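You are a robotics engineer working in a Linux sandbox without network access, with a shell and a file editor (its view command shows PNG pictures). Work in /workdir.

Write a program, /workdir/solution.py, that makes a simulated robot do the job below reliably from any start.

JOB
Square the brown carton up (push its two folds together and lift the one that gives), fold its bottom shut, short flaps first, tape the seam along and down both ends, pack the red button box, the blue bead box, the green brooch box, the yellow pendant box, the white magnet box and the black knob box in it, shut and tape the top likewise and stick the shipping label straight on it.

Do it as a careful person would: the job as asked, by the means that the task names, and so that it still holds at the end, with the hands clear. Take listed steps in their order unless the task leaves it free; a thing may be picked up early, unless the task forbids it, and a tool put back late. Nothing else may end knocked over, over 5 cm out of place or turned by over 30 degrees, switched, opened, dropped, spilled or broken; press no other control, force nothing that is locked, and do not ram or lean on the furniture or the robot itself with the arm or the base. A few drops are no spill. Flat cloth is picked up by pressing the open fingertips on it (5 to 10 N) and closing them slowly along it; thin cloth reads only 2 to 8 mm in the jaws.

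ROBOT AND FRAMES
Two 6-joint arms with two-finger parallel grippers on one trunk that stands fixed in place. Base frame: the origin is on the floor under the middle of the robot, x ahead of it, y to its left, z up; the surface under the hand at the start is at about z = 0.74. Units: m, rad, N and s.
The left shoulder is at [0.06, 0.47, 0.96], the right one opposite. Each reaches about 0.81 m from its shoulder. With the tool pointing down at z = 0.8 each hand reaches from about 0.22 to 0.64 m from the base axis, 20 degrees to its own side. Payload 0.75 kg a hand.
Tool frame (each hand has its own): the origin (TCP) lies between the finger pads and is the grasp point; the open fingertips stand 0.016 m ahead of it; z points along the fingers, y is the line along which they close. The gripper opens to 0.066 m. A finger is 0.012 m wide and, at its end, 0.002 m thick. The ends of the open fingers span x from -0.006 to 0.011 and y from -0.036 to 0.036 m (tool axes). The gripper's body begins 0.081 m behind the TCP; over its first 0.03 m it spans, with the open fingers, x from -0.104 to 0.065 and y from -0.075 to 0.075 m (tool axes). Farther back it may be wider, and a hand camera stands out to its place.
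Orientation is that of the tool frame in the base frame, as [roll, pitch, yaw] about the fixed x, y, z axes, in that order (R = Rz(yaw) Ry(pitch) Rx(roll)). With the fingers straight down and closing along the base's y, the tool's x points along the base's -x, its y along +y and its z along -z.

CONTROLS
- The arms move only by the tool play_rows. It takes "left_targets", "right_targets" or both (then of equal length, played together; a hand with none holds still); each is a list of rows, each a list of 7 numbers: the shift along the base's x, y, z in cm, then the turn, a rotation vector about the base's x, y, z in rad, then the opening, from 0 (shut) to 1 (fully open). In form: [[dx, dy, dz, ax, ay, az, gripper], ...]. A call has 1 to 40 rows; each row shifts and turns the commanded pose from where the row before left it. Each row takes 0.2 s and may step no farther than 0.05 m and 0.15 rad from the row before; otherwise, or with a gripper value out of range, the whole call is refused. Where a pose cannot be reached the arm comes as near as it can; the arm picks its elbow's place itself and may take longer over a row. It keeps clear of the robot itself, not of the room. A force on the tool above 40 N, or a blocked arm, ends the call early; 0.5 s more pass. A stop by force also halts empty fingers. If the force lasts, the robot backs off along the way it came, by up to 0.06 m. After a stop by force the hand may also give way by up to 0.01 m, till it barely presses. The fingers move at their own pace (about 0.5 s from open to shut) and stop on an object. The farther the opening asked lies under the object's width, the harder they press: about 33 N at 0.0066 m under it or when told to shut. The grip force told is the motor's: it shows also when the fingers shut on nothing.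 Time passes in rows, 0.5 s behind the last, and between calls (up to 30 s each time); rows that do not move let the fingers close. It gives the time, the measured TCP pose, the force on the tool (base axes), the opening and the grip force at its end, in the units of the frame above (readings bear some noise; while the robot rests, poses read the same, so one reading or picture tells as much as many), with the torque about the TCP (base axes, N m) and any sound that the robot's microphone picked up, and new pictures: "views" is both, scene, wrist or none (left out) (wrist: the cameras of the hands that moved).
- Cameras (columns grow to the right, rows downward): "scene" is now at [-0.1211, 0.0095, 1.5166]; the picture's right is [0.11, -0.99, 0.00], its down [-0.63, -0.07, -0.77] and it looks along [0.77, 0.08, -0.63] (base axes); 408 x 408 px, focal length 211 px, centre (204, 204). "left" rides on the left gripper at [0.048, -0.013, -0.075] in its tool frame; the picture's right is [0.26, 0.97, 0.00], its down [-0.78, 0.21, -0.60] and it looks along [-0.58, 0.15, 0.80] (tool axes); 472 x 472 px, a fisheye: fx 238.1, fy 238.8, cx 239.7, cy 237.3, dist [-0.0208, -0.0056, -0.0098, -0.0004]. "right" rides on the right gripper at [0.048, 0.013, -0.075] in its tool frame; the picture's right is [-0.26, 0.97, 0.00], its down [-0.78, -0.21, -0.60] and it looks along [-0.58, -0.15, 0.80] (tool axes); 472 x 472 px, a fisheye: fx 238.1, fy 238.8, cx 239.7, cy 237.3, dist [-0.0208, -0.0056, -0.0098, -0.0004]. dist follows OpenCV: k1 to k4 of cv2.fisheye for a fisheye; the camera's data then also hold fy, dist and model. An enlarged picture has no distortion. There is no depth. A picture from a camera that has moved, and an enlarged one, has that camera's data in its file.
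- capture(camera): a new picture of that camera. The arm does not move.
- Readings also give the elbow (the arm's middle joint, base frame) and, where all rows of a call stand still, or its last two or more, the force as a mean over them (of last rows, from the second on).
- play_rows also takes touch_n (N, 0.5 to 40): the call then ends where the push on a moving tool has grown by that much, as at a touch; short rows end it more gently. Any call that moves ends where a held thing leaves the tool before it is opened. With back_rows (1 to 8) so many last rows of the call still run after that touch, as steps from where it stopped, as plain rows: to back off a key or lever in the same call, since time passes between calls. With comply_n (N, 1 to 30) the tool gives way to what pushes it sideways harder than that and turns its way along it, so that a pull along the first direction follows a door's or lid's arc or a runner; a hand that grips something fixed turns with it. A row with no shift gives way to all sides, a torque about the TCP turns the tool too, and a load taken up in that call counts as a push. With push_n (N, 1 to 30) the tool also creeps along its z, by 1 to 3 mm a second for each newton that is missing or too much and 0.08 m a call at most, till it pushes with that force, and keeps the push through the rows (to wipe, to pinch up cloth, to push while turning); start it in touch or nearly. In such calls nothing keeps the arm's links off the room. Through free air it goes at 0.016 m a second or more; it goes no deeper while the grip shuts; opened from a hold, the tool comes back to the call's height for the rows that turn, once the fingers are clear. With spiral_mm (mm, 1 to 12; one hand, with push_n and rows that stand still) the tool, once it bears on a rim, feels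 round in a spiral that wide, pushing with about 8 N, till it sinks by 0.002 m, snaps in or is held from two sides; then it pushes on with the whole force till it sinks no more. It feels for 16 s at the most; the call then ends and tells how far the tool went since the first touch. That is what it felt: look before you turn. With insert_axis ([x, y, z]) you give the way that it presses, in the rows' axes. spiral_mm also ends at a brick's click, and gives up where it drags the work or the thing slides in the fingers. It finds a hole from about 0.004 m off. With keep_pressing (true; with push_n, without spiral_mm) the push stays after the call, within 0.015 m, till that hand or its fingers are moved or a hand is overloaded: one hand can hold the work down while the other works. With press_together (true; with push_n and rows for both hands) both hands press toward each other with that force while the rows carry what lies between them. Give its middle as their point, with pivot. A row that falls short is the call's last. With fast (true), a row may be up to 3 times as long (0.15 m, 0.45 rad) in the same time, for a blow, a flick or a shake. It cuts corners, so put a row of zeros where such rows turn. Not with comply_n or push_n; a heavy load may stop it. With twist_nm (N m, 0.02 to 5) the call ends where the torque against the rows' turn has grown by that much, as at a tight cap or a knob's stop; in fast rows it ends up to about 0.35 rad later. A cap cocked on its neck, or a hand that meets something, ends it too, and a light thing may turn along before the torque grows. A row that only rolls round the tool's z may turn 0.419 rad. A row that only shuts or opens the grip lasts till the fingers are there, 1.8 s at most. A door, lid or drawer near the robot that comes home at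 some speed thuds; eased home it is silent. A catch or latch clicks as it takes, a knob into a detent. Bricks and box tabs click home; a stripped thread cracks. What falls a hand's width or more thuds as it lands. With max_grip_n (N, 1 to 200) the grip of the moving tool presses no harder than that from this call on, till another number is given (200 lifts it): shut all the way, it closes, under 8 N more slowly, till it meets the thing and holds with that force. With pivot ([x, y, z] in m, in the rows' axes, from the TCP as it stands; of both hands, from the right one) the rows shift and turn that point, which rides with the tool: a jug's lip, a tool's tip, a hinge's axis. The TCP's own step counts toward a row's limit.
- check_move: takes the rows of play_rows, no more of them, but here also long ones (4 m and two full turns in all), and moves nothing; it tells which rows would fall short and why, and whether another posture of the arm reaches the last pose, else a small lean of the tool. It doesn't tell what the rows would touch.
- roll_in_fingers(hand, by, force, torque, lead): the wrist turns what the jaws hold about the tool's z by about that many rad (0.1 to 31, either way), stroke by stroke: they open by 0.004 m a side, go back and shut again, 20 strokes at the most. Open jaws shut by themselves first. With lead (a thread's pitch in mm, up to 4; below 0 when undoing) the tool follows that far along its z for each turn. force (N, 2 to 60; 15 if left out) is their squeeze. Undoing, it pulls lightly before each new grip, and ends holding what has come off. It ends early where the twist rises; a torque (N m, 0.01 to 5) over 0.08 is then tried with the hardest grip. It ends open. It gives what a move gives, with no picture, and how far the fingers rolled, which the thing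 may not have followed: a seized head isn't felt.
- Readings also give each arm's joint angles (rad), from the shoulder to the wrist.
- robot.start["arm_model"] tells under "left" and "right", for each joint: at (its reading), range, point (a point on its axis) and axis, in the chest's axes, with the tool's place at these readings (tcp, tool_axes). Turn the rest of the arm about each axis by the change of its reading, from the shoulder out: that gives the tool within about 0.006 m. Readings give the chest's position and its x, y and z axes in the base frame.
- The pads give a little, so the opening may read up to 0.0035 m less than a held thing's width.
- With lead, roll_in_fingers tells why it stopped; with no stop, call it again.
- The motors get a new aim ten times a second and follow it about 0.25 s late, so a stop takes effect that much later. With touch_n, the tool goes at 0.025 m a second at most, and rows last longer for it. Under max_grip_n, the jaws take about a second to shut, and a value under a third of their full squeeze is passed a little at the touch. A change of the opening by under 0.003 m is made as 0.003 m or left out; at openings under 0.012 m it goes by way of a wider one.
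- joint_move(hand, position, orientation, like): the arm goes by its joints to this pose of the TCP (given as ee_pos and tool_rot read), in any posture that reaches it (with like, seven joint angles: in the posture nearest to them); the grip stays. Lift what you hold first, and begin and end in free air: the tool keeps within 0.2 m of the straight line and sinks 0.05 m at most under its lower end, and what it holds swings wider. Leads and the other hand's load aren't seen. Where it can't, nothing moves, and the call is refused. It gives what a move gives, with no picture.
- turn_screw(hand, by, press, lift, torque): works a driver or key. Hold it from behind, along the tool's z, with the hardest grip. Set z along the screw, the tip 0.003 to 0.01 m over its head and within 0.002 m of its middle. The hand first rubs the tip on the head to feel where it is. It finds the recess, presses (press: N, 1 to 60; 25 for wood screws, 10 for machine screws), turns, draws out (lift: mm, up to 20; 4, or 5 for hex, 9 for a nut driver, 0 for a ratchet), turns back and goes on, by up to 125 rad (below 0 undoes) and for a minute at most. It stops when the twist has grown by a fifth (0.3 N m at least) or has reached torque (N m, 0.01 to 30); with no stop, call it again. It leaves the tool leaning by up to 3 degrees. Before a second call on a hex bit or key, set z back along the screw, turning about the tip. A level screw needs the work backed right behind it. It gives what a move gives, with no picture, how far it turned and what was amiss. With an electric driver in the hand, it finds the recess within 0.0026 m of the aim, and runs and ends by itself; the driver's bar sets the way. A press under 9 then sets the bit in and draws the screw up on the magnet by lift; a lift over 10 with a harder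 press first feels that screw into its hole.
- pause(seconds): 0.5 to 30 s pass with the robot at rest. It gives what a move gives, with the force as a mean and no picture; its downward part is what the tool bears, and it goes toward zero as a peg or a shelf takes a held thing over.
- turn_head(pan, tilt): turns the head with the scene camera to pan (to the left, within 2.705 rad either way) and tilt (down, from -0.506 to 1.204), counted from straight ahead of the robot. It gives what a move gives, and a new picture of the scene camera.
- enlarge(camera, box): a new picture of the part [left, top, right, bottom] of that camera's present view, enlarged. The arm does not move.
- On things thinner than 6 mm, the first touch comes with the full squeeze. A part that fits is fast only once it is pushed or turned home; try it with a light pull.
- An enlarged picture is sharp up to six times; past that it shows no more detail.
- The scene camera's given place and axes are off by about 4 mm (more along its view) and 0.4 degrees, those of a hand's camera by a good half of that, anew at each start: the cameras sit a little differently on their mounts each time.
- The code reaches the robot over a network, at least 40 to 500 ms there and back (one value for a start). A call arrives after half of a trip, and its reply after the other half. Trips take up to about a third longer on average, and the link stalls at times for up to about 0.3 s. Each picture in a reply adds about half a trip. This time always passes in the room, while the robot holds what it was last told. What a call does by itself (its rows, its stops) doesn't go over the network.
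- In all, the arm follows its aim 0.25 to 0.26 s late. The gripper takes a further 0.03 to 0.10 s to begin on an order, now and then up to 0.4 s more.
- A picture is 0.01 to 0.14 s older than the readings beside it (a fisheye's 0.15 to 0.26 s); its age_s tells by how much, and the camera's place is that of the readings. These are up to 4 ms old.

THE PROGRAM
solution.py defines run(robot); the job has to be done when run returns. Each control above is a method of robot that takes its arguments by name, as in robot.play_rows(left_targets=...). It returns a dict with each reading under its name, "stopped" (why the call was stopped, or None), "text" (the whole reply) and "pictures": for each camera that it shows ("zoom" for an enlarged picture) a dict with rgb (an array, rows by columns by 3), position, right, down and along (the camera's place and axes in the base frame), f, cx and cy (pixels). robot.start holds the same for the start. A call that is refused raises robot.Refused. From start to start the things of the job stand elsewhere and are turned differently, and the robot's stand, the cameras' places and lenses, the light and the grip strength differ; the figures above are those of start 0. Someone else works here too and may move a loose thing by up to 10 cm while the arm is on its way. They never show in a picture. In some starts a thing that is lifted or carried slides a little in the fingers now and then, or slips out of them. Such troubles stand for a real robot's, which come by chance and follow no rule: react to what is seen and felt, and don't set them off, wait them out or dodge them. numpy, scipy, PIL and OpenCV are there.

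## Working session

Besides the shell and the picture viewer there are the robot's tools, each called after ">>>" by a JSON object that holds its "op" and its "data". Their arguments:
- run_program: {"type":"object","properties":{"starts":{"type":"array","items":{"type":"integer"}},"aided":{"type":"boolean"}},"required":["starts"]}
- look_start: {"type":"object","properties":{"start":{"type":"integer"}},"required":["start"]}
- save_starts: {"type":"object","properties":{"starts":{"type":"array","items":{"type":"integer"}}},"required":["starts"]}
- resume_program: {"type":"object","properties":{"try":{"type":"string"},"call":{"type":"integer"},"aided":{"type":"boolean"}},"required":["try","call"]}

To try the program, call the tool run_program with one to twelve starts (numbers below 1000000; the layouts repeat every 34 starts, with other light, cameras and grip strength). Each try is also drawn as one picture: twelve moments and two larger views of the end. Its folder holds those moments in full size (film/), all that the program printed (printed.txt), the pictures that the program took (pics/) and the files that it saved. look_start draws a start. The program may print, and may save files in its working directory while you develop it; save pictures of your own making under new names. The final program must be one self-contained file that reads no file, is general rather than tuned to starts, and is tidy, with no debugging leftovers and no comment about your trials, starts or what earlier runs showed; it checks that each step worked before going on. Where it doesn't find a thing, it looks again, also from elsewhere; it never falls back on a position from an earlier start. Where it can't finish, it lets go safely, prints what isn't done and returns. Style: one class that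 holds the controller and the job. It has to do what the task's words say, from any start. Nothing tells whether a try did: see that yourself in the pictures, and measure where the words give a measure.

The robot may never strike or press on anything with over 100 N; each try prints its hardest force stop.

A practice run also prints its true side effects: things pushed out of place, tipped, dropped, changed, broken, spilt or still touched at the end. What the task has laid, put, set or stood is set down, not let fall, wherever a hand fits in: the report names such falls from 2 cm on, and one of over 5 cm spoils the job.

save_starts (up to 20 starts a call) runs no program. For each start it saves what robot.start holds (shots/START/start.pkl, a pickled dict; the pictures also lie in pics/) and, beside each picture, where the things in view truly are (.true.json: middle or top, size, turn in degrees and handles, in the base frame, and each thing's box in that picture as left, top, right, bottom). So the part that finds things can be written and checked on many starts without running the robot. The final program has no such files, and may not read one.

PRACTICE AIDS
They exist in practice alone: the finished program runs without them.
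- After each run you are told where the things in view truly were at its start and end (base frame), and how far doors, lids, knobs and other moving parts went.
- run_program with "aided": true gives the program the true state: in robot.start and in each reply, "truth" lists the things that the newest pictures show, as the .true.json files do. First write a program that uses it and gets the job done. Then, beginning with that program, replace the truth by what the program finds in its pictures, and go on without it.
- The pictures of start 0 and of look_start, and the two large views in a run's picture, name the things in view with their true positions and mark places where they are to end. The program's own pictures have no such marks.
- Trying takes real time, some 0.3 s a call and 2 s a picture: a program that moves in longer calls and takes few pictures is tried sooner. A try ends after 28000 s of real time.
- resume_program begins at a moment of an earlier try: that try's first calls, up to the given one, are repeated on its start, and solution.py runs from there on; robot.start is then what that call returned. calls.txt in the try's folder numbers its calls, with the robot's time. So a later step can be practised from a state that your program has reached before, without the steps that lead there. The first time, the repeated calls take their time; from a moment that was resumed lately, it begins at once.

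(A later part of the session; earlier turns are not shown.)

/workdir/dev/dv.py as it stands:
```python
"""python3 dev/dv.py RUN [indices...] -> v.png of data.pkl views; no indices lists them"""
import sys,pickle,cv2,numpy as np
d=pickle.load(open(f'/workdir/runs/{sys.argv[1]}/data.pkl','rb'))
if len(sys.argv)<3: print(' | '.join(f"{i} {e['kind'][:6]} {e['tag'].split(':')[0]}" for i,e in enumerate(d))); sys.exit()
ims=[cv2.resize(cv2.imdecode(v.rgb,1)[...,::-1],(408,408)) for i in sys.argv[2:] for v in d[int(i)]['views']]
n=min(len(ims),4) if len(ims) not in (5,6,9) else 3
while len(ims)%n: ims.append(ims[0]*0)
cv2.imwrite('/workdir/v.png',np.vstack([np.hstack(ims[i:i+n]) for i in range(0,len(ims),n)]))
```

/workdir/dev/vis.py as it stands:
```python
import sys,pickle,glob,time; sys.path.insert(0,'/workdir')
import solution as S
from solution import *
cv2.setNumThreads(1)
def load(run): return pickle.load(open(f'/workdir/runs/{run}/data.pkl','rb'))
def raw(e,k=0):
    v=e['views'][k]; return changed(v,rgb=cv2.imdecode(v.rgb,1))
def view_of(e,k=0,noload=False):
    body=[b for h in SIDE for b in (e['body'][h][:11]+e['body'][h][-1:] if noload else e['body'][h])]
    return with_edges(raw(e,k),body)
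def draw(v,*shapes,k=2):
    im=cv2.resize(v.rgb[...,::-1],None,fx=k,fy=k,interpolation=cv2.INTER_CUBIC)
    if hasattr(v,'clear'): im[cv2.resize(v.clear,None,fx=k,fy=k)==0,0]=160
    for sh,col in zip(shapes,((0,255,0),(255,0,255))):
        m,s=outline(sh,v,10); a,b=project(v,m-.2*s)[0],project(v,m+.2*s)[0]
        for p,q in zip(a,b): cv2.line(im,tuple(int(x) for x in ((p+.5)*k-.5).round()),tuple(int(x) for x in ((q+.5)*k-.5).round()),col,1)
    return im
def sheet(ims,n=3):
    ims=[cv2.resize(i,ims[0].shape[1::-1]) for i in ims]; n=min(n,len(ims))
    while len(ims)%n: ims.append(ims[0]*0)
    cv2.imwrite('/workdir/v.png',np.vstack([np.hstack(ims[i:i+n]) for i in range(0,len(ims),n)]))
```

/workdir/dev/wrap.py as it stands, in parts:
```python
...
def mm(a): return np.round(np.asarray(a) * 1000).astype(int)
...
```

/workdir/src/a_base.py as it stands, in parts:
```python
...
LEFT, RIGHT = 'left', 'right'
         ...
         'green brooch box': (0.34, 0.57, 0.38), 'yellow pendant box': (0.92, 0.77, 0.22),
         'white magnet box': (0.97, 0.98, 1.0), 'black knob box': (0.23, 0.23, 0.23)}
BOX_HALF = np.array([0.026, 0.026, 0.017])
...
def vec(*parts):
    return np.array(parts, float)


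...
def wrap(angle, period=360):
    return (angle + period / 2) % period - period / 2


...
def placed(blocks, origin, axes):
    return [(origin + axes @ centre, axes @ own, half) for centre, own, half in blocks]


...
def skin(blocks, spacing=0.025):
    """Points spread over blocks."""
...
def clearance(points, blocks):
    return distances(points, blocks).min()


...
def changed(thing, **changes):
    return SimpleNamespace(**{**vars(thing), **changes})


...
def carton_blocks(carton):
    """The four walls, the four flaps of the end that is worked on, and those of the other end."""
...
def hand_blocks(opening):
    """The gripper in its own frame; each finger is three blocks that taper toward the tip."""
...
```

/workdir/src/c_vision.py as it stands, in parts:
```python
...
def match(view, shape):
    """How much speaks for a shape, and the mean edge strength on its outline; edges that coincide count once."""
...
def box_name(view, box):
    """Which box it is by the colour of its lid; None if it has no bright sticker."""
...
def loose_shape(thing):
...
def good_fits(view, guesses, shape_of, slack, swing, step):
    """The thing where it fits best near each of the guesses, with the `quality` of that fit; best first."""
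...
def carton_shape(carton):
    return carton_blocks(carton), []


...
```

```bash
cd /workdir && grep -n "==" runs/090_start110/log.txt | tail -3; awk '/== 4/,/RETRY/' runs/090_start110/log.txt | sed 's/  */ /g' | cut -c1-170 | head -48; python3 dev/dv.py 090_start110 | cut -c1-700; grep -h "LOOK fold_flaps" runs/09*/log.txt runs/087*/log.txt | sed 's/  */ /g' | cut -d' ' -f4- | cut -c1-120
```

```text
108:t250 == 3 stand_up real 520
120:t274 == 4 fold_flaps real 556
148:t327 == 5 shut_end real 674
t274 == 4 fold_flaps real 556
t276 crease_left_flap:1295/travel l[ 453 145 1042] e[-2 2 2] F[-6 3 -2] w0.0
t277 crease_left_flap:1296/arrive l[457 134 981] e[ 2 0 -1] F[2 0 4] w0.0
t278 crease_left_flap:1296/arrive l[452 133 980] e[-2 -1 -1] F[ 8 -4 -1] w0.0
t284 crease_left_flap:1297/push l[455 55 915] e[ 1 -1 5] F[ 2 -2 6] w0.0
t287 crease_left_flap:1299/move l[ 456 113 1045] e[1 1 2] F[ 0 0 -5] w0.0
t287 LOOK crease_left_flap:1300/find_carton inv [403 -10] phi87 th90 f[ 1 58 0 0] q0.24 off [-2 4] err[2 3] -2 2 inv tf[ 0 57 -1 0] tilt[1 0 1]
t290 fold_flaps:1324/arrive l[ 335 99 1034] e[ 2 -1 -1] F[ 6 -6 -1] w39.8
t291 fold_flaps:1324/arrive l[ 331 102 1034] e[-2 1 -1] F[ 4 -3 -2] w39.8
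t293 fold_flaps:1325/push l[331 85 975] e[-1 0 -1] F[2 0 3] w32.7
t295 fold_flaps:1328/push l[331 69 930] e[-1 -1 4] F[ 1 -1 7] w29.7
t297 pinch_card:1269/grip l[330 69 929] e[-1 -1 4] F[-1 -1 5] w2.5
t298 fold_flaps:1330/withdraw r[478 -57 952] e[ 2 0 -1] F[0 1 3] w39.6
t299 fold_flaps:1330/withdraw r[ 476 -92 1013] e[ 0 0 -1] F[ 0 0 -4] w39.6
t301 fold_flaps:1343/travel r[ 373 -167 1040] e[3 3 1] F[5 4 1] w26.7
t302 fold_flaps:1344/arrive r[ 366 -156 975] e[-4 0 0] F[1 0 3] w26.7
t303 fold_flaps:1344/arrive r[ 372 -155 975] e[1 1 1] F[-6 -3 0] w26.7
t307 fold_flaps:1345/push r[414 -86 922] e[0 0 6] F[-5 -1 5] w26.7
t310 fold_flaps:1347/push l[343 69 925] e[ 0 -1 3] F[-7 5 2] w3.2
t312 fold_flaps:1348/move r[ 412 -141 1017] e[ 0 -2 -3] F[ 0 1 -4] w26.7
t315 fold_flaps:1350/arrive r[504 -73 979] e[1 1 1] F[-7 -4 0] w0.0
t318 fold_flaps:1352/push r[440 -74 948] e[11 -3 24] F[ 6 -2 17] w0.0
t320 fold_flaps:1353/push l[334 71 930] e[-2 0 5] F[ 4 -2 0] w3.5
t321 fold_flaps:1354/grip l[335 70 931] e[-2 0 6] F[ 4 -2 2] w26.7
t323 fold_flaps:1355/move l[ 373 109 1022] e[1 1 2] F[-1 0 -5] w26.5
t325 fold_flaps:1356/move r[ 482 -76 1030] e[-2 -2 0] F[-8 -5 -1] w0.0
t327 step_aside:961/wait_at l[ 381 289 1018] e[ 1 -1 -2] F[ 6 -3 3] w26.5 r[ 381 -248 1021] e[1 2 1] F[6 4 2] w0.0
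t327 LOOK fold_flaps:1359/find_carton inv [371 0] phi70 th90 f[23 85 26 75] q0.27 off [-32 10] err[4 2] 1 -0 inv tf[23 84 25 83] tilt[1 1 1]
t327 == 5 shut_end real 674
t332 shift_carton:1397/approach_carton l[342 174 935] e[-3 0 1] F[2 0 4] r[ 395 -176 938] e[-2 -1 4] F[-7 -3 -2]
t332 LOOK shift_carton:1397/approach_carton inv [371 0] phi70 th90 f[23 85 26 75] q0.27 off [0 0] err[4 2] 1 -0 inv tf[23 84 25 83] tilt[1 1 1]
t334 shift_carton:1398/arrive l[334 126 894] e[-1 -1 0] F[-4 5 1] r[ 408 -128 894] e[1 0 0] F[-6 -4 0]
t337 shift_carton:1399/push_both l[316 77 893] e[ 1 5 -1] F[-7 14 1] r[462 -90 894] e[ 13 -15 -1] F[ -8 -16 2]
t338 shift_carton:1400/move_both l[274 138 935] e[1 2 0] F[ 2 -6 -1] r[ 490 -141 931] e[-1 -1 -4] F[11 7 0]
t341 step_aside:961/wait_at l[ 381 287 1022] e[ 1 -3 2] F[ 1 0 -4] r[ 382 -250 1018] e[ 2 0 -2] F[7 3 1]
t341 LOOK shift_carton:1404/find_carton inv [389 -5] phi98 th90 f[23 85 26 75] q0.20 off [ 7 -3] err[3 2] 2 -0 inv tf[19 82 21 82] tilt[1 0 1]
t344 shift_carton:1397/approach_carton l[449 160 932] e[-2 0 -2] F[-9 5 -1] r[ 325 -169 935] e[-2 1 1] F[0 0 3]
t344 LOOK shift_carton:1397/approach_carton inv [389 -5] phi98 th90 f[23 85 26 75] q0.20 off [0 0] err[3 2] 1 -0 inv tf[19 82 21 82] tilt[1 0 1]
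t346 shift_carton:1398/arrive l[452 114 895] e[0 1 1] F[-8 6 0] r[ 328 -122 897] e[1 0 2] F[-4 -5 1]
t347 shift_carton:1398/arrive r[ 328 -121 894] e[0 2 0] F[-2 -4 1]
t352 shift_carton:1399/push_both l[360 92 893] e[ 4 8 -1] F[6 2 1] r[ 453 -108 895] e[ 9 -14 0] F[ -6 -15 2]
t354 shift_carton:1400/move_both l[313 146 934] e[ 2 -1 -1] F[ 6 -5 0] r[ 489 -158 934] e[ 0 -1 -1] F[-8 -3 -1]
t355 step_aside:961/wait_at l[ 380 290 1019] e[ 0 0 -1] F[ 1 0 -4] r[ 382 -250 1019] e[ 2 0 -1] F[6 3 2]
t355 LOOK shift_carton:1404/find_carton inv [401 -5] phi150 th90 f[23 85 26 75] q0.17 off [1 0] err[2 2] 1 -0 inv tf[19 81 19 82] tilt[1 1 1]
t359 shut_end:1415/approach_carton l[ 442 94 1038] e[ 0 1 -1] F[-7 5 -2] w0.0 r[ 358 -105 1040] e[ 0 -2 1] F[-6 -4 -1] w0.0
t359 LOOK shut_end:1415/approach_carton inv [400 -5] phi150 th90 f[23 85 26 75] q0.17 off [-1 0] err[1 2] 1 -0 inv tf[19 81 19 82] tilt[1 1 1]
t362 shut_end:1416/arrive l[435 85 981] e[-1 1 0] F[1 0 3] w0.0 r[359 -96 981] e[-3 -1 0] F[0 0 3] w0.0
t363 shut_end:1416/arrive r[364 -91 984] e[2 3 2] F[-6 -4 0] w0.0
0 red bu sought | 1 blue b sought | 2 green  sought | 3 yellow sought | 4 white  sought | 5 black  sought | 6 tape g sought | 7 shippi sought | 8 carton survey | 9 carton slide_flat | 10 carton slide_flat | 11 carton crack_open | 12 carton crack_open | 13 carton square_up | 14 carton crack_open | 15 carton crack_open | 16 carton square_up | 17 carton slide_flat | 18 carton slide_flat | 19 carton crack_open | 20 carton crack_open | 21 carton square_up | 22 carton crack_open | 23 carton crack_open | 24 carton square_up | 25 carton crack_open | 26 carton crack_open | 27 carton square_up | 28 carton stand_up | 29 carton stand_up | 30 carton crease_left_flap | 31 carton fold_flaps | 32 carton shi
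inv [388 11] phi87 th90 f[22 87 50 88] q0.25 off [-6 -2] err[3 1] 1 -1 inv tf[22 88 48 86] tilt[1 1 1]
upr [373 49] phi88 th90 f[18 94 48 85] q0.25 off [ 5 -1] err[2 1] 1 -1 upr tf[19 88 48 86] tilt[1 0 1]
inv [382 -17] phi82 th90 f[22 81 50 88] q0.25 off [-6 -6] err[ 4 -5] 0 -2 inv tf[21 88 48 86] tilt[1 1 1]
upr [371 48] phi87 th91 f[18 90 49 85] q0.22 off [-2 1] err[ 1 -2] 0 -0 upr tf[15 88 49 86] tilt[1 1 1]
inv [398 -16] phi84 th89 f[21 80 52 90] q0.22 off [-3 -4] err[ 2 -1] 0 -2 inv tf[21 88 50 86] tilt[1 1 1]
upr [368 48] phi85 th90 f[17 85 52 86] q0.25 off [ 1 -1] err[1 0] 1 -2 upr tf[17 88 51 86] tilt[1 1 1]
inv [379 -17] phi84 th88 f[18 80 46 91] q0.26 off [-9 -4] err[-1 -7] -0 -3 inv tf[21 88 44 85] tilt[1 1 1]
upr [369 46] phi85 th90 f[18 86 47 86] q0.23 off [2 0] err[-2 -6] -0 -1 upr tf[19 88 46 86] tilt[0 1 1]
inv [371 0] phi70 th90 f[23 85 26 75] q0.27 off [-32 10] err[4 2] 1 -0 inv tf[23 84 25 83] tilt[1 1 1]
inv [380 -16] phi83 th88 f[21 78 52 86] q0.25 off [-2 -6] err[ 4 -3] 1 -4 inv tf[22 89 50 88] tilt[1 1 1]
upr [373 49] phi84 th91 f[18 86 50 84] q0.26 off [4 0] err[3 1] 0 -1 upr tf[18 88 49 86] tilt[0 1 1]
inv [382 -7] phi86 th90 f[20 89 30 91] q0.25 off [-5 1] err[ 5 -1] 1 -2 inv tf[20 88 46 85] tilt[1 1 1]
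upr [377 48] phi83 th90 f[17 90 47 88] q0.26 off [3 0] err[ 4 -1] -0 -0 upr tf[18 87 46 86] tilt[1 1 1]
inv [376 -11] phi84 th89 f[21 85 33 90] q0.25 off [-12 0] err[ 0 -1] 1 -2 inv tf[22 88 44 85] tilt[1 1 1]
upr [364 51] phi88 th91 f[36 86 49 86] q0.23 off [0 1] err[-2 0] -0 -0 upr tf[20 88 48 86] tilt[1 1 1]
inv [389 -28] phi85 th92 f[22 91 48 89] q0.30 off [-7 -4] err[-1 3] 1 -0 inv tf[21 91 47 88] tilt[1 1 1]
inv [386 -12] phi84 th87 f[22 74 50 85] q0.24 off [-5 -4] err[11 -4] 0 -4 inv tf[21 88 48 86] tilt[1 1 1]
upr [373 51] phi86 th92 f[20 90 49 83] q0.28 off [ 6 -2] err[10 2] 0 0 upr tf[20 88 48 86] tilt[1 1 1]
inv [385 -17] phi84 th90 f[22 83 51 87] q0.28 off [-4 -2] err[ 2 -8] -1 -2 inv tf[21 89 50 88] tilt[1 1 1]
inv [377 -11] phi86 th88 f[20 78 47 57] q0.25 off [-7 -2] err[-2 -7] 0 -4 inv tf[21 88 45 85] tilt[1 1 1]
upr [367 49] phi89 th91 f[20 94 47 85] q0.25 off [-1 2] err[-4 -3] 0 -0 upr tf[20 88 46 85] tilt[1 1 1]
inv [385 -21] phi87 th92 f[20 90 46 86] q0.29 off [-9 -1] err[ 5 -1] -0 0 inv tf[21 88 45 85] tilt[1 1 1]
inv [377 -17] phi85 th90 f[23 85 51 90] q0.24 off [-10 -3] err[-2 -2] 0 -2 inv tf[21 89 50 88] tilt[1 1 1]
inv [392 -15] phi85 th88 f[24 93 50 90] q0.22 off [-8 -4] err[ 3 -8] -0 -4 inv tf[20 89 51 88] tilt[1 1 1]
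inv [383 -16] phi81 th89 f[22 84 48 88] q0.26 off [-5 -3] err[2 4] 1 -2 inv tf[22 88 47 86] tilt[1 1 1]
upr [373 54] phi88 th91 f[19 89 48 85] q0.27 off [6 1] err[-1 5] 1 -0 upr tf[18 88 48 85] tilt[1 1 1]
inv [392 -9] phi85 th88 f[22 75 51 84] q0.23 off [ 1 -1] err[-5 -1] 1 -4 inv tf[21 89 50 88] tilt[1 1 1]
```

```bash
cd /workdir && for r in 103 106 41; do echo $r; grep -B6 -A12 "RETRY" runs/090_start$r/log.txt | sed 's/  */ /g' | cut -c1-190 | grep -v "wait_at\|find_fallen" | head -16; done; grep -h "fold_flaps:1352" runs/090*/log.txt | sed 's/  */ /g' | cut -d']' -f2,3 | tr '\n' ' '
```

```text
103
t644 == 14 pack_box real 1214
t649 pick_box:1714/approach l[378 365 846] e[ 0 1 -4] F[ 1 -1 3]
t651 LOOK yellow pendant box [377 364 769] 2 q0.27 off [0 0 0] err [ 4 -3 0]
t653 pick_box:1716/arrive l[376 363 815] e[-1 -1 0] F[2 0 3]
t655 pick_box:1717/move l[378 365 781] e[1 1 1] F[ 3 -1 2]
t658 pick_box:1718/grip l[375 364 778] e[-2 -1 -2] F[-4 1 2] w0.0
t658 RETRY the yellow pendant box is not in the hand ['pack_box:1809', 'fetch_box:1779']
t659 free_hands:1910/push l[373 364 775] e[-1 0 -2] F[-1 0 2] w0.0
t661 free_hands:1915/grip l[373 364 776] e[-1 0 -2] F[-2 0 2] w20.0
t663 free_hands:1918/move l[376 362 870] e[ 1 -2 2] F[-2 1 -5] w20.0
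t664 free_hands:1918/move l[374 365 868] e[-1 2 0] F[ 6 -1 -2] w20.0
t665 free_hands:1910/push r[ 379 -254 1017] e[ 0 -2 0] F[6 4 2] w0.0
t668 free_hands:1915/grip r[ 379 -254 1017] e[ 0 -2 0] F[ 0 -1 0] w20.0
t670 free_hands:1918/move r[ 382 -253 1107] e[ 3 -1 -1] F[-5 -3 -4] w20.0
t671 free_hands:1918/move r[ 377 -248 1107] e[-2 4 -1] F[ 1 -1 -4] w20.0
t675 LOOK attempt:1942/seek_carton upr [370 48] phi89 th90 f[-37 -1 -33 -1] q0.25 off [ 1 -1] err[ 3 -3] 1 -2 upr tf[-37 0 -34 -1] tilt[1 0 1]
106
t671 pick_box:1714/approach l[485 398 847] e[ 1 -1 -3] F[ 8 -2 -2]
t672 LOOK green brooch box [486 399 769] 1 q0.31 off [2 0 0] err [1 2 0]
t675 pick_box:1716/arrive l[485 401 814] e[-1 2 -1] F[2 0 2]
t676 pick_box:1716/arrive l[486 400 813] e[ 0 0 -2] F[ 1 1 -1]
t678 pick_box:1717/move l[484 398 781] e[-2 -1 1] F[3 0 3]
t681 pick_box:1718/grip l[489 400 780] e[2 0 0] F[-4 2 2] w26.7
t681 RETRY the green brooch box is not in the hand ['pack_box:1809', 'fetch_box:1779']
t683 free_hands:1910/push l[490 399 780] e[2 0 0] F[-6 2 2] w0.0
t684 free_hands:1915/grip l[490 400 780] e[2 0 0] F[-6 1 2] w20.0
t686 free_hands:1918/move l[492 400 873] e[3 1 3] F[-2 1 -4] w20.0
t688 free_hands:1918/move l[488 399 870] e[-1 -1 0] F[ 5 -1 1] w20.0
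t689 free_hands:1910/push r[ 379 -252 1017] e[ 0 -2 0] F[7 4 1] w0.0
t692 free_hands:1915/grip r[ 379 -252 1017] e[ 0 -2 0] F[0 0 2] w20.0
t694 free_hands:1918/move r[ 379 -252 1106] e[ 0 -1 -1] F[-7 -3 -6] w20.0
t695 free_hands:1918/move r[ 380 -250 1108] e[1 0 1] F[-5 -5 -6] w20.0
t700 LOOK attempt:1942/seek_carton upr [367 48] phi89 th89 f[-36 -1 -35 6] q0.24 off [0 0] err[1 1] 1 -2 upr tf[-36 0 -34 0] tilt[1 0 1]
41
t576 == 12 pack_box real 1114
t583 pick_box:1714/approach l[331 230 853] e[-3 0 3] F[-6 4 1]
t584 LOOK blue bead box [334 229 769] -4 q0.28 off [ 0 -1 0] err [ 4 -2 0]
t586 pick_box:1716/arrive l[339 215 840] e[ 6 -14 25] F[-4 0 34]
t587 pick_box:1716/arrive l[340 216 840] e[ 6 -14 25] F[-1 2 6]
t587 STOP pick_box:1716/arrive stopped in row 2 (left hand): the force on the tool passed its limit at 48 N (the readings are from after the stop); the commanded pose is now the mea
t587 RETRY stopped in row 2 (left hand): the force on the tool passed its limit at 48 N (the readings ['pack_box:1809', 'fetch_box:1779']
t588 free_hands:1910/push l[340 216 840] e[0 0 0] F[-1 2 6]
t589 free_hands:1915/grip l[340 216 840] e[0 0 0] F[1 2 5]
t591 free_hands:1918/move l[339 216 927] e[-1 0 -3] F[ 0 1 -5]
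t592 free_hands:1918/move l[339 215 931] e[0 0 1] F[-1 1 -5]
t593 free_hands:1910/push r[ 380 -250 1018] e[0 0 0] F[0 1 0] w0.0
t594 free_hands:1915/grip r[ 380 -250 1018] e[0 0 0] F[0 1 1] w20.0
t596 free_hands:1918/move r[ 383 -248 1102] e[ 3 2 -6] F[-6 -2 -5] w20.0
t597 free_hands:1918/move r[ 380 -251 1110] e[0 0 3] F[-1 0 -4] w20.0
t603 LOOK attempt:1942/seek_carton upr [373 50] phi86 th90 f[-33 3 -31 1] q0.27 off [ 0 -4] err[4 1] -0 -1 upr tf[-32 1 -31 1] tilt[0 0 1]
 e[ 4 1 12] F[ 4 1 12  e[ 2 2 10] F[2 0 8  e[ 5 -2 14] F[ 4 0 12  e[3 1 9] F[2 1 9  e[3 3 8] F[ 3 2 11  e[ 4 2 11] F[3 2 9  e[ 9 0 16] F[ 4 0 13  e[ 5 1 13] F[4 2 9  e[11 -3 24] F[ 6 -2 17  e[ 3 0 13] F[ 4 1 10  e[3 2 8] F[ 3 0 10  e[ 6 -1 15] F[ 4 2 10  e[ 5 2 11] F[4 1 9  e[ 9 -3 16] F[ 6 0 13  e[2 1 8] F[2 1 8  e[ 7 -1 15] F[ 5 1 12  e[ 4 1 12] F[ 4 0 10  e[3 1 7] F[2 1 9 
```

```bash
cd /workdir && sed -n 215,312p src/a_base.py
```

```text
def blocks_of(thing):
    """The room that a box, the gun or the label on its feeder takes up."""
    if thing.name == GUN:
        return gun_blocks(thing.centre, axes_of(thing))
    feeder = block((-0.033, -0.06, BOARD - FEEDER), (0.087, 0.06, -0.001))
    return placed([feeder if thing.name == LABEL else block(-BOX_HALF, BOX_HALF)], thing.centre, axes_of(thing))


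def resting(thing, height):
    """The thing raised or lowered till it rests on a level surface."""
    return changed(thing, centre=thing.centre + (height - skin(blocks_of(thing))[:, 2].min()) * UP)


# ---------------------------------------------------------------- the arms

JOINT_LOW = vec(-3.054, -1.815, 0.035, -3.054, -1.8326, -3.054)
JOINT_HIGH = vec(3.054, 1.2217, 3.1067, 3.054, 2.199, 3.054)
UPPER_ARM, FOREARM, HAND, FULL_OPENING = vec(0.0596, 0, 0.3), 0.3, 0.2, 0.066
HAND_BLOCKS = [block((-0.028, -0.078, -0.1), (0.028, 0.078, -0.075)),
               block((0.028, -0.025, -0.095), (0.065, 0.025, -0.07)),
               block((-0.118, -0.026, -0.14), (-0.065, 0.026, -0.093)),
               block((-0.065, -0.015, -0.14), (0, 0.015, -0.11)),
               block((-0.03, -0.03, -0.2), (0.03, 0.03, -0.1))]


def linkage(arm, q):
    """The tool's position and axes, the elbow, the wrist and the forearm's axes."""
    a = np.degrees(q) * vec(-arm.side, 1, 1, -arm.side, 1, -arm.side)
    upper = rot_z(a[0]) @ rot_y(a[1])
    elbow = arm.shoulder + upper @ UPPER_ARM
    fore = upper @ rot_y(a[2]) @ rot_z(a[3])
    wrist = elbow + FOREARM * fore[:, 2]
    tool = fore @ rot_y(a[4]) @ rot_z(a[5])
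    return wrist + HAND * tool[:, 2], tool, elbow, wrist, fore


def forward(arm, q):
    return linkage(arm, q)[:2]


def inverse(arm, position, axes, near=None):
    """Joint angles of a pose, those closest to `near` if it is given; None if out of reach."""
    wrist = position - HAND * axes[:, 2] - arm.shoulder
    upper, crook = norm(UPPER_ARM), np.arctan2(UPPER_ARM[0], UPPER_ARM[2])
    stretch = (wrist @ wrist - upper ** 2 - FOREARM ** 2) / (2 * upper * FOREARM)
    if abs(stretch) > 1:
        return None
    bend, pan = np.arccos(stretch), np.arctan2(wrist[1], wrist[0])
    pitch = np.arctan2(norm(wrist[:2]), wrist[2]) - np.arctan2(FOREARM * np.sin(bend), upper + FOREARM * stretch)
    m = (rot_z(np.degrees(pan)) @ rot_y(np.degrees(pitch + bend))).T @ axes
    q = vec(-arm.side * pan, pitch - crook, bend + crook, -arm.side * np.arctan2(m[1, 2], m[0, 2]),
            np.arccos(np.clip(m[2, 2], -1, 1)), -arm.side * np.arctan2(m[2, 1], -m[2, 0]))
    if near is not None:
        twins = [near + wrap(t - near, 2 * np.pi) for t in (q, q * vec(1, 1, 1, 1, -1, 1) + np.pi * vec(0, 0, 0, 1, 0, 1))]
        q = min(twins, key=lambda t: np.abs(t - near).sum())
    return q


def in_range(q):
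    return q is not None and bool(np.all(q > JOINT_LOW) and np.all(q < JOINT_HIGH))


def command_for(arm, q, drift):
    """The pose to order so that the soft joints, last moved the way of `drift`, come to rest at q."""
    _, tool, elbow, wrist, fore = linkage(arm, q)
    level = rot_z(np.degrees(-arm.side * q[0]))[:, 1]
    axles = np.array([0 * UP, level, level, -arm.side * fore[:, 2], fore[:, 1], -arm.side * tool[:, 2]])

    def moment(lever):
        return axles @ vec(-lever[1], lever[0], 0)

    upper = moment(elbow - arm.shoulder) * vec(0, 1, 0, 0, 0, 0)
    lower = moment(wrist - elbow) * vec(0, 1, 1, 0, 0, 0)
    own = 25.4 * upper + 17.8 * lower + moment(tool @ vec(-0.15, 0, 1.1))
    gun = arm.laden * (upper + lower + moment(tool @ vec(0.04, -0.018, 0.235)))
    friction = vec(3.7, 8.4, 6.2, 2.7, 4.6, 4.2) + vec(0, 1.3, 0.6, 2.7, 0.5, 0) * np.abs(own + 4 * gun)
    sag = vec(0, 2.4, 1.1, 6.6, 2.5, 68) * own + vec(0, 17.3, 8.7, 110, 38, 540) * gun
    return forward(arm, q + (drift * friction - sag) / 1000 - arm.offset)


def hand_blocks(opening):
    """The gripper in its own frame; each finger is three blocks that taper toward the tip."""
    gap = FULL_OPENING / 2 * opening
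    fingers = [block((-wide, s * gap, back), (wide, s * (gap + thick), front))
               for s in (1, -1)
               for wide, thick, back, front in ((0.008, 0.006, -0.006, 0.016), (0.017, 0.014, -0.03, -0.006),
                                                (0.027, 0.024, -0.075, -0.03))]
    return HAND_BLOCKS + fingers


def arm_blocks(arm, q, opening, load=()):
    position, tool, elbow, wrist, fore = linkage(arm, q)
    forearm = ((elbow + wrist) / 2, fore, vec(0.025, 0.04, FOREARM / 2 + 0.025))
    return placed(hand_blocks(opening) + list(load), position, tool) + [forearm]
```

```bash
cd /workdir && grep -h FALLEN runs/090_start10[36]/log.txt; cd dev; cat > t6.py <<'EOF'
from vis import *
d=load('090_start41')
i=[k for k,e in enumerate(d) if e['kind']=='fail'][0]
e=d[i]; p,R=e['poses'][LEFT]; print(p,R.round(2)); c=e['carton']; print(c.centre,c.phi,c.flaps)
hb=placed(hand_blocks(1),p,R)
for k,b in enumerate(hb): 
    dd=[clearance(skin([b],.004),[cb]) for cb in carton_blocks(c)[:8]]; print(k,np.argmin(dd),mm(min(dd)), mm(clearance(skin([b]),carton_blocks(c))))
v=raw(e); sheet([draw(v,(hb,[]),carton_shape(c)),draw(raw(d[i-1]),carton_shape(c))],2)
EOF
python3 t6.py
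```

```text
t701 FALLEN yellow p [474 384 771] phi2 up[0. 0. 1.] q50 true [470 387 769] 0 cpu6
t728 FALLEN green br [385 408 769] phi0 up[0. 0. 1.] q58 true [386 407 769] 0 cpu6
t898 FALLEN black kn [574 296 771] phi-9 up[0. 0. 1.] q59 true [575 293 769] 0 cpu6
[0.34  0.216 0.84 ] [[ 0.95 -0.12 -0.29]
 [-0.14 -0.99 -0.03]
 [-0.29  0.07 -0.96]]
[0.373 0.055 0.   ] 86.5 [np.float64(-32.75), np.float64(1.75), np.float64(-31.25), np.float64(1.75)]
0 5 0 0
1 5 25 25
2 5 53 53
3 5 55 55
4 5 31 31
5 1 9 9
6 5 2 2
7 5 0 0
8 1 81 81
9 1 81 81
10 5 82 82
```

View /workdir/v.png

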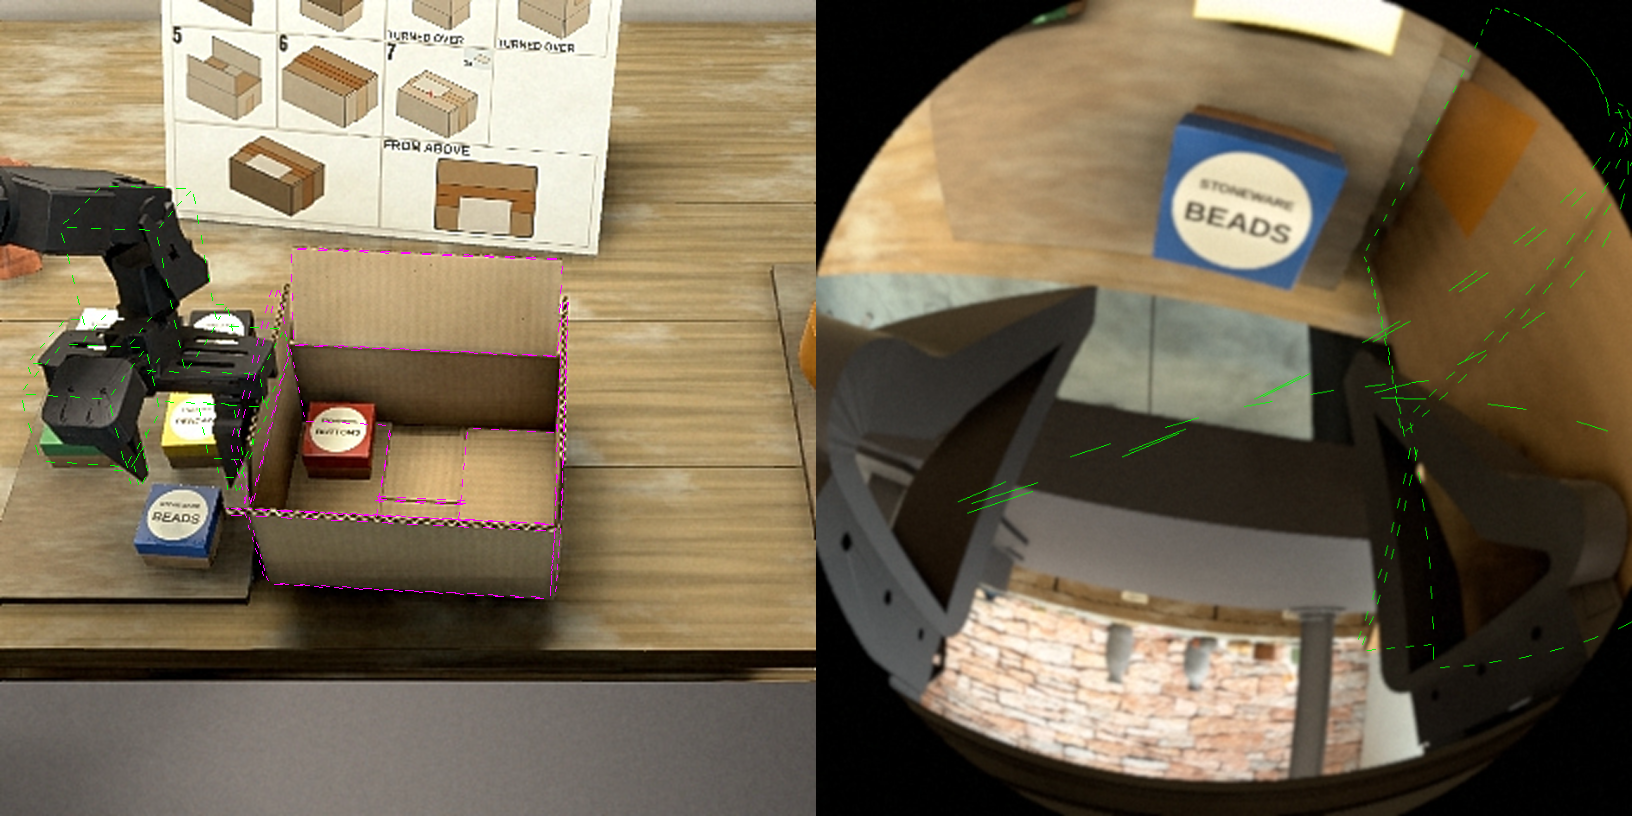

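```bash
cd /workdir && grep -B14 -A1 "RETRY" runs/090_start116/log.txt | sed 's/  */ /g' | cut -c1-170; grep -h "crease_left_flap:1297" runs/090*/log.txt | sed 's/  */ /g' | cut -d']' -f2,3 | tr '\n' ' '; echo; grep -h "LOOK stand_up.*find_carton" runs/090*/log.txt | sed 's/  */ /g' | cut -c30-130;  python3 dev/dv.py 090_start116 | cut -c1-700
```

```text
t187 pinch_card:1269/grip r[346 -60 895] e[-1 1 0] F[0 6 0] w2.3
t193 stand_up:1255/move r[462 -51 981] e[ 1 1 -1] F[-10 -8 -4] w2.3
t194 stand_up:1256/push r[461 -52 963] e[-1 0 4] F[2 1 8] w2.3
t196 stand_up:1258/grip r[462 -52 959] e[0 0 0] F[0 0 2] w19.4
t198 pinch_card:1269/grip r[463 -52 958] e[1 0 0] F[ 7 4 10] w2.3
t198 stand_up:1260/push r[463 -52 958] e[0 0 2] F[5 3 9] w2.3
t198 LOOK stand_up:1261/find_carton inv [389 -6] phi90 th84 f[0 0 0 0] q0.27 off [ 4 -1] err[6 1] 0 0 inv tf[0 0 0 0] tilt[1 0 3]
t198 == 4 fold_flaps real 439
t201 crease_left_flap:1295/travel l[ 440 147 1038] e[-1 2 -1] F[-4 3 0] w0.0
t203 crease_left_flap:1296/arrive l[443 134 977] e[ 1 0 -4] F[0 0 3] w0.0
t204 crease_left_flap:1296/arrive l[441 134 984] e[-1 0 3] F[ 4 -2 -2] w0.0
t210 crease_left_flap:1297/push l[450 47 949] e[ 9 -11 39] F[ 4 -7 20] w0.0
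t212 crease_left_flap:1299/move l[ 448 113 1046] e[6 0 3] F[-1 0 -4] w0.0
t212 LOOK crease_left_flap:1300/find_carton inv [385 -5] phi88 th86 f[-2 34 -2 -1] q0.28 off [-4 8] err[6 1] -1 0 inv tf[-1 34 -1 0] tilt[1 1 2]
t212 RETRY the left flap does not fold ['fold_flaps:1318', 'crease_left_flap:1302']
t215 free_hands:1910/push l[ 448 114 1046] e[0 1 0] F[ 0 0 -3] w0.0
 e[0 1 6] F[ 1 -2 6  e[ 0 -3 5] F[ 1 -3 5  e[ 1 -1 4] F[ 0 -3 6  e[ 0 -4 3] F[ 2 -2 5  e[ 3 -3 9] F[ 2 -2 5  e[ 1 -3 5] F[ 1 -3 5  e[ 2 -1 5] F[ 1 -3 6  e[ 2 -1 4] F[ 2 -3 4  e[ 1 -1 5] F[ 2 -2 6  e[ 9 -11 39] F[ 4 -7 20  e[2 1 3] F[ 2 -2 5  e[ 0 -2 3] F[ 0 -2 4  e[ 1 -1 7] F[ 1 -2 5  e[ 0 -2 3] F[ 1 -2 5  e[-1 -2 7] F[ 2 -2 7  e[ 2 -2 4] F[ 1 -3 5  e[-1 -2 6] F[ 1 -1 6  e[-1 2 5] F[ 1 -2 6  e[ 1 -1 4] F[ 0 -2 5 
carton inv [396 28] phi91 th82 f[0 0 0 0] q0.28 off [4 2] err[4 1] 1 -1 inv tf[0 0 0 0] tilt[1 0 1]
carton inv [389 -8] phi90 th85 f[0 0 0 0] q0.24 off [ 4 -3] err[ 6 -3] 0 0 inv tf[0 0 0 0] tilt[0 0 1
carton inv [403 -7] phi90 th82 f[0 0 0 0] q0.26 off [ 3 -2] err[3 1] 1 -0 inv tf[0 0 0 0] tilt[0 1 0]
carton inv [389 -10] phi90 th84 f[0 0 0 0] q0.27 off [ 4 -5] err[ 0 -5] -0 -0 inv tf[0 0 0 0] tilt[1 
carton inv [406 -4] phi90 th82 f[0 0 0 0] q0.25 off [6 2] err[5 3] 1 0 inv tf[0 0 0 0] tilt[1 0 3]
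carton inv [389 -6] phi90 th84 f[0 0 0 0] q0.27 off [ 4 -1] err[6 1] 0 0 inv tf[0 0 0 0] tilt[1 0 3]
carton inv [389 -6] phi90 th86 f[0 0 0 0] q0.26 off [ 4 -1] err[ 7 -1] -0 0 inv tf[0 0 0 0] tilt[1 0 
carton inv [391 -7] phi89 th84 f[0 0 0 0] q0.25 off [ 6 -2] err[ 1 -1] -0 0 inv tf[0 0 0 0] tilt[1 1 
carton inv [394 -10] phi90 th81 f[0 0 0 0] q0.23 off [ 9 -5] err[2 1] 0 -2 inv tf[0 0 0 0] tilt[1 1 2
carton inv [388 -4] phi90 th86 f[0 0 0 0] q0.22 off [0 1] err[9 2] -1 0 inv tf[0 0 0 0] tilt[1 0 1]
0 red bu sought | 1 blue b sought | 2 green  sought | 3 yellow sought | 4 white  sought | 5 black  sought | 6 tape g sought | 7 shippi sought | 8 carton survey | 9 carton slide_flat | 10 carton slide_flat | 11 carton crack_open | 12 carton crack_open | 13 carton square_up | 14 carton stand_up | 15 carton stand_up | 16 carton crease_left_flap | 17 fail free_hands | 18 carton attempt | 19 carton straighten_flaps | 20 carton straighten_flaps | 21 carton crease_left_flap | 22 carton fold_flaps | 23 carton shift_carton | 24 carton shift_carton | 25 carton shift_carton | 26 carton shift_carton | 27 carton shut_end | 28 carton shut_end | 29 tape g fetch_gun | 30 held find_held_gun | 31 carton lay_t
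```

```bash
cd /workdir/dev; cat > t6.py <<'EOF'
from vis import *
ims=[]
for run,name,true in (('090_start108','black knob box',vec(.575,.293,.769)),('090_start102','white magnet box',None)):
  d=load(run)
  for i,e in enumerate(d):
    if e['kind']==name and i>8:
        v=view_of(e); th=e['prior']; t=changed(th,centre=true,phi=-9) if true is not None else changed(th,centre=e['truth'].centre,phi=wrap(e['truth'].phi,90))
        f=good_fits(v,[t],loose_shape,.012,15,.002)
        print(run,i,e['slack'],mm(th.centre),mm(t.centre),[(mm(x.centre),round(x.quality,2),box_name(v,x)) for x in f], match(v,loose_shape(t)))
        if true is not None: ims.append(draw(v,loose_shape(t),k=1))
sheet(ims[:4],4)
EOF
python3 t6.py
```

```text
090_start108 52 0.02 [584 255 769] [575 293 769] [] (np.float64(-22.2066713256389), np.float64(0.003070703425930587))
090_start108 53 0.13 [584 255 769] [575 293 769] [] (np.float64(-17.959183860481698), np.float64(0.0035459079931145394))
090_start108 54 0.3 [584 255 769] [575 293 769] [] (np.float64(-7.844206403601949), np.float64(0.02093085374846467))
090_start108 55 0.2 [584 255 769] [575 293 769] [] (np.float64(-5.6591696792337345), np.float64(0.04214958030308916))
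090_start108 59 0.02 [577 350 772] [575 293 769] [] (np.float64(-22.349005439269288), np.float64(-0.041558352495909))
090_start102 54 0.02 [572 494 769] [519 475 769] [(array([517, 469, 769]), np.float64(0.18), 'white magnet box')] (np.float64(-21.97510102993137), np.float64(0.003530845876095191))
090_start102 55 0.13 [572 494 769] [519 475 769] [(array([518, 476, 769]), np.float64(0.18), 'white magnet box')] (np.float64(6.9452223800246315), np.float64(0.14042104358164847))
090_start102 56 0.02 [518 476 769] [519 475 769] [(array([518, 477, 769]), np.float64(0.19), 'white magnet box')] (np.float64(-15.237549346515229), np.float64(0.04591532973051611))
```

View /workdir/v.png

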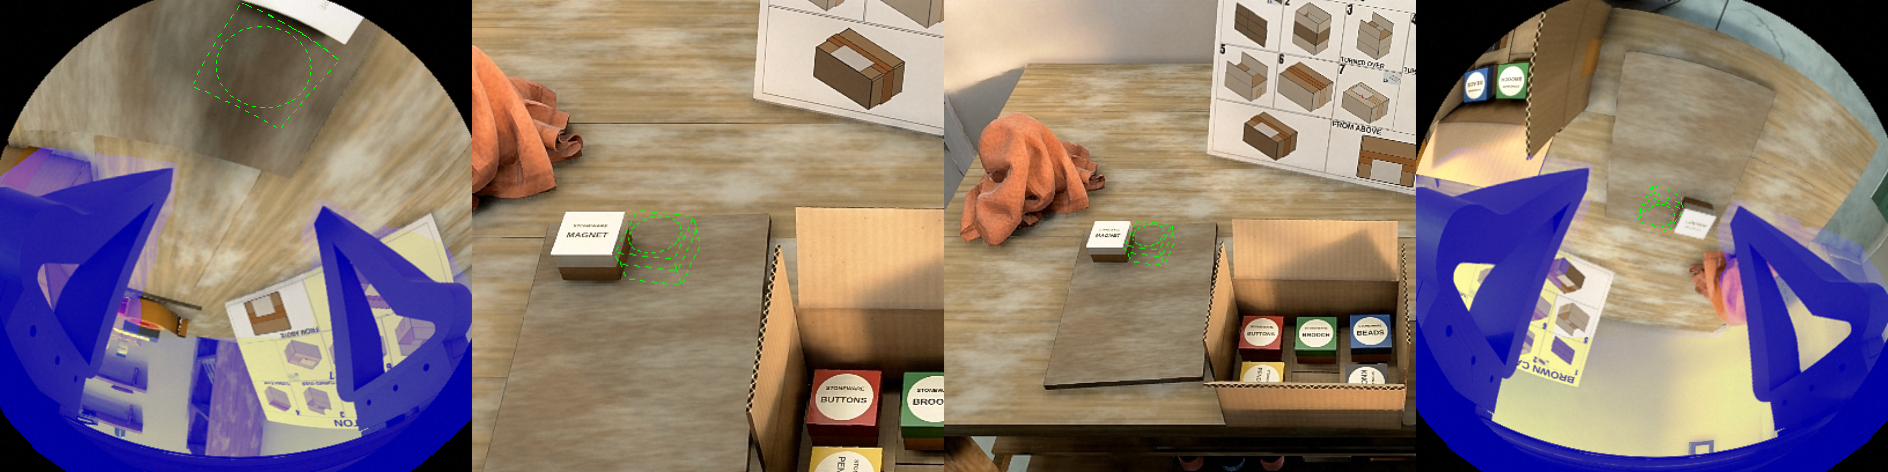

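```bash
cd /workdir; grep -E "white|black|SHOVE|== 1[0-7]" runs/090_start108/log.txt | sed 's/  */ /g' | cut -c1-170; awk '/== 15/,/== 16/' runs/090_start108/log.txt | sed 's/  */ /g' | cut -c1-150 | head -12; awk '/SHOVE/,/== 11/' runs/090_start108/log.txt | sed 's/  */ /g' | cut -c1-150 | head
```

```text
t62 LOOK white magnet box [597 258 769] 4 q0.14 err [ 22 -96 0]
t62 LOOK black knob box [584 255 769] 6 q0.24 err [ 1 -6 0]
t446 == 10 spread_flaps real 931
t462 == 11 pack_box real 952
t488 == 12 pack_box real 990
t518 == 13 pack_box real 1029
t543 == 14 pack_box real 1062
t569 == 15 pack_box real 1100
t579 LOOK white magnet box [583 257 769] 4 q0.33 off [-14 -1 0] err [ 7 -99 0]
t585 LOOK white magnet box [582 256 769] 4 q0.31 off [-1 -1 0] err [ 6 -100 0]
t608 == 16 pack_box real 1153
t618 AGAIN black knob box 1
t622 AGAIN black knob box 2
t627 AGAIN black knob box 3
t627 RETRY the black knob box cannot be found ['pack_box:1809', 'fetch_box:1779']
t666 FALLEN black kn [577 350 772] phi0 up[ 0. -0. -1.] q68 true [330 -13 764] 0 cpu6
t679 LOOK black knob box [577 352 772] -0 q0.24 off [1 1 0] err [247 365 8]
t701 == 17 fold_flaps real 1274
t569 == 15 pack_box real 1100
t578 pick_box:1714/approach l[597 259 851] e[0 1 1] F[ 1 -1 2]
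t579 LOOK white magnet box [583 257 769] 4 q0.33 off [-14 -1 0] err [ 7 -99 0]
t584 pick_box:1714/approach l[585 257 849] e[ 1 -1 -1] F[-11 4 1]
t585 LOOK white magnet box [582 256 769] 4 q0.31 off [-1 -1 0] err [ 6 -100 0]
t587 pick_box:1716/arrive l[582 255 814] e[ 0 -1 -1] F[3 0 3]
t589 pick_box:1717/move l[583 256 780] e[0 0 0] F[ 2 -1 2]
t590 pick_box:1718/grip l[582 257 778] e[ 0 1 -2] F[5 0 4] w50.9
t592 pick_box:1723/move l[581 256 899] e[-1 0 -1] F[-1 0 -5] w50.5
t596 stow_box:1791/approach_carton l[332 19 962] e[ 0 -1 1] F[ 6 -8 0] w50.5
t596 LOOK stow_box:1791/approach_carton upr [366 48] phi90 th88 f[-35 1 -35 0] q0.20 off [0 1] err[-3 -4] 0 -2 upr tf[-34 0 -34 0] tilt[0 1 1]
t599 stow_box:1792/arrive l[335 7 865] e[ 3 2 -1] F[ 2 -2 2] w50.5
```

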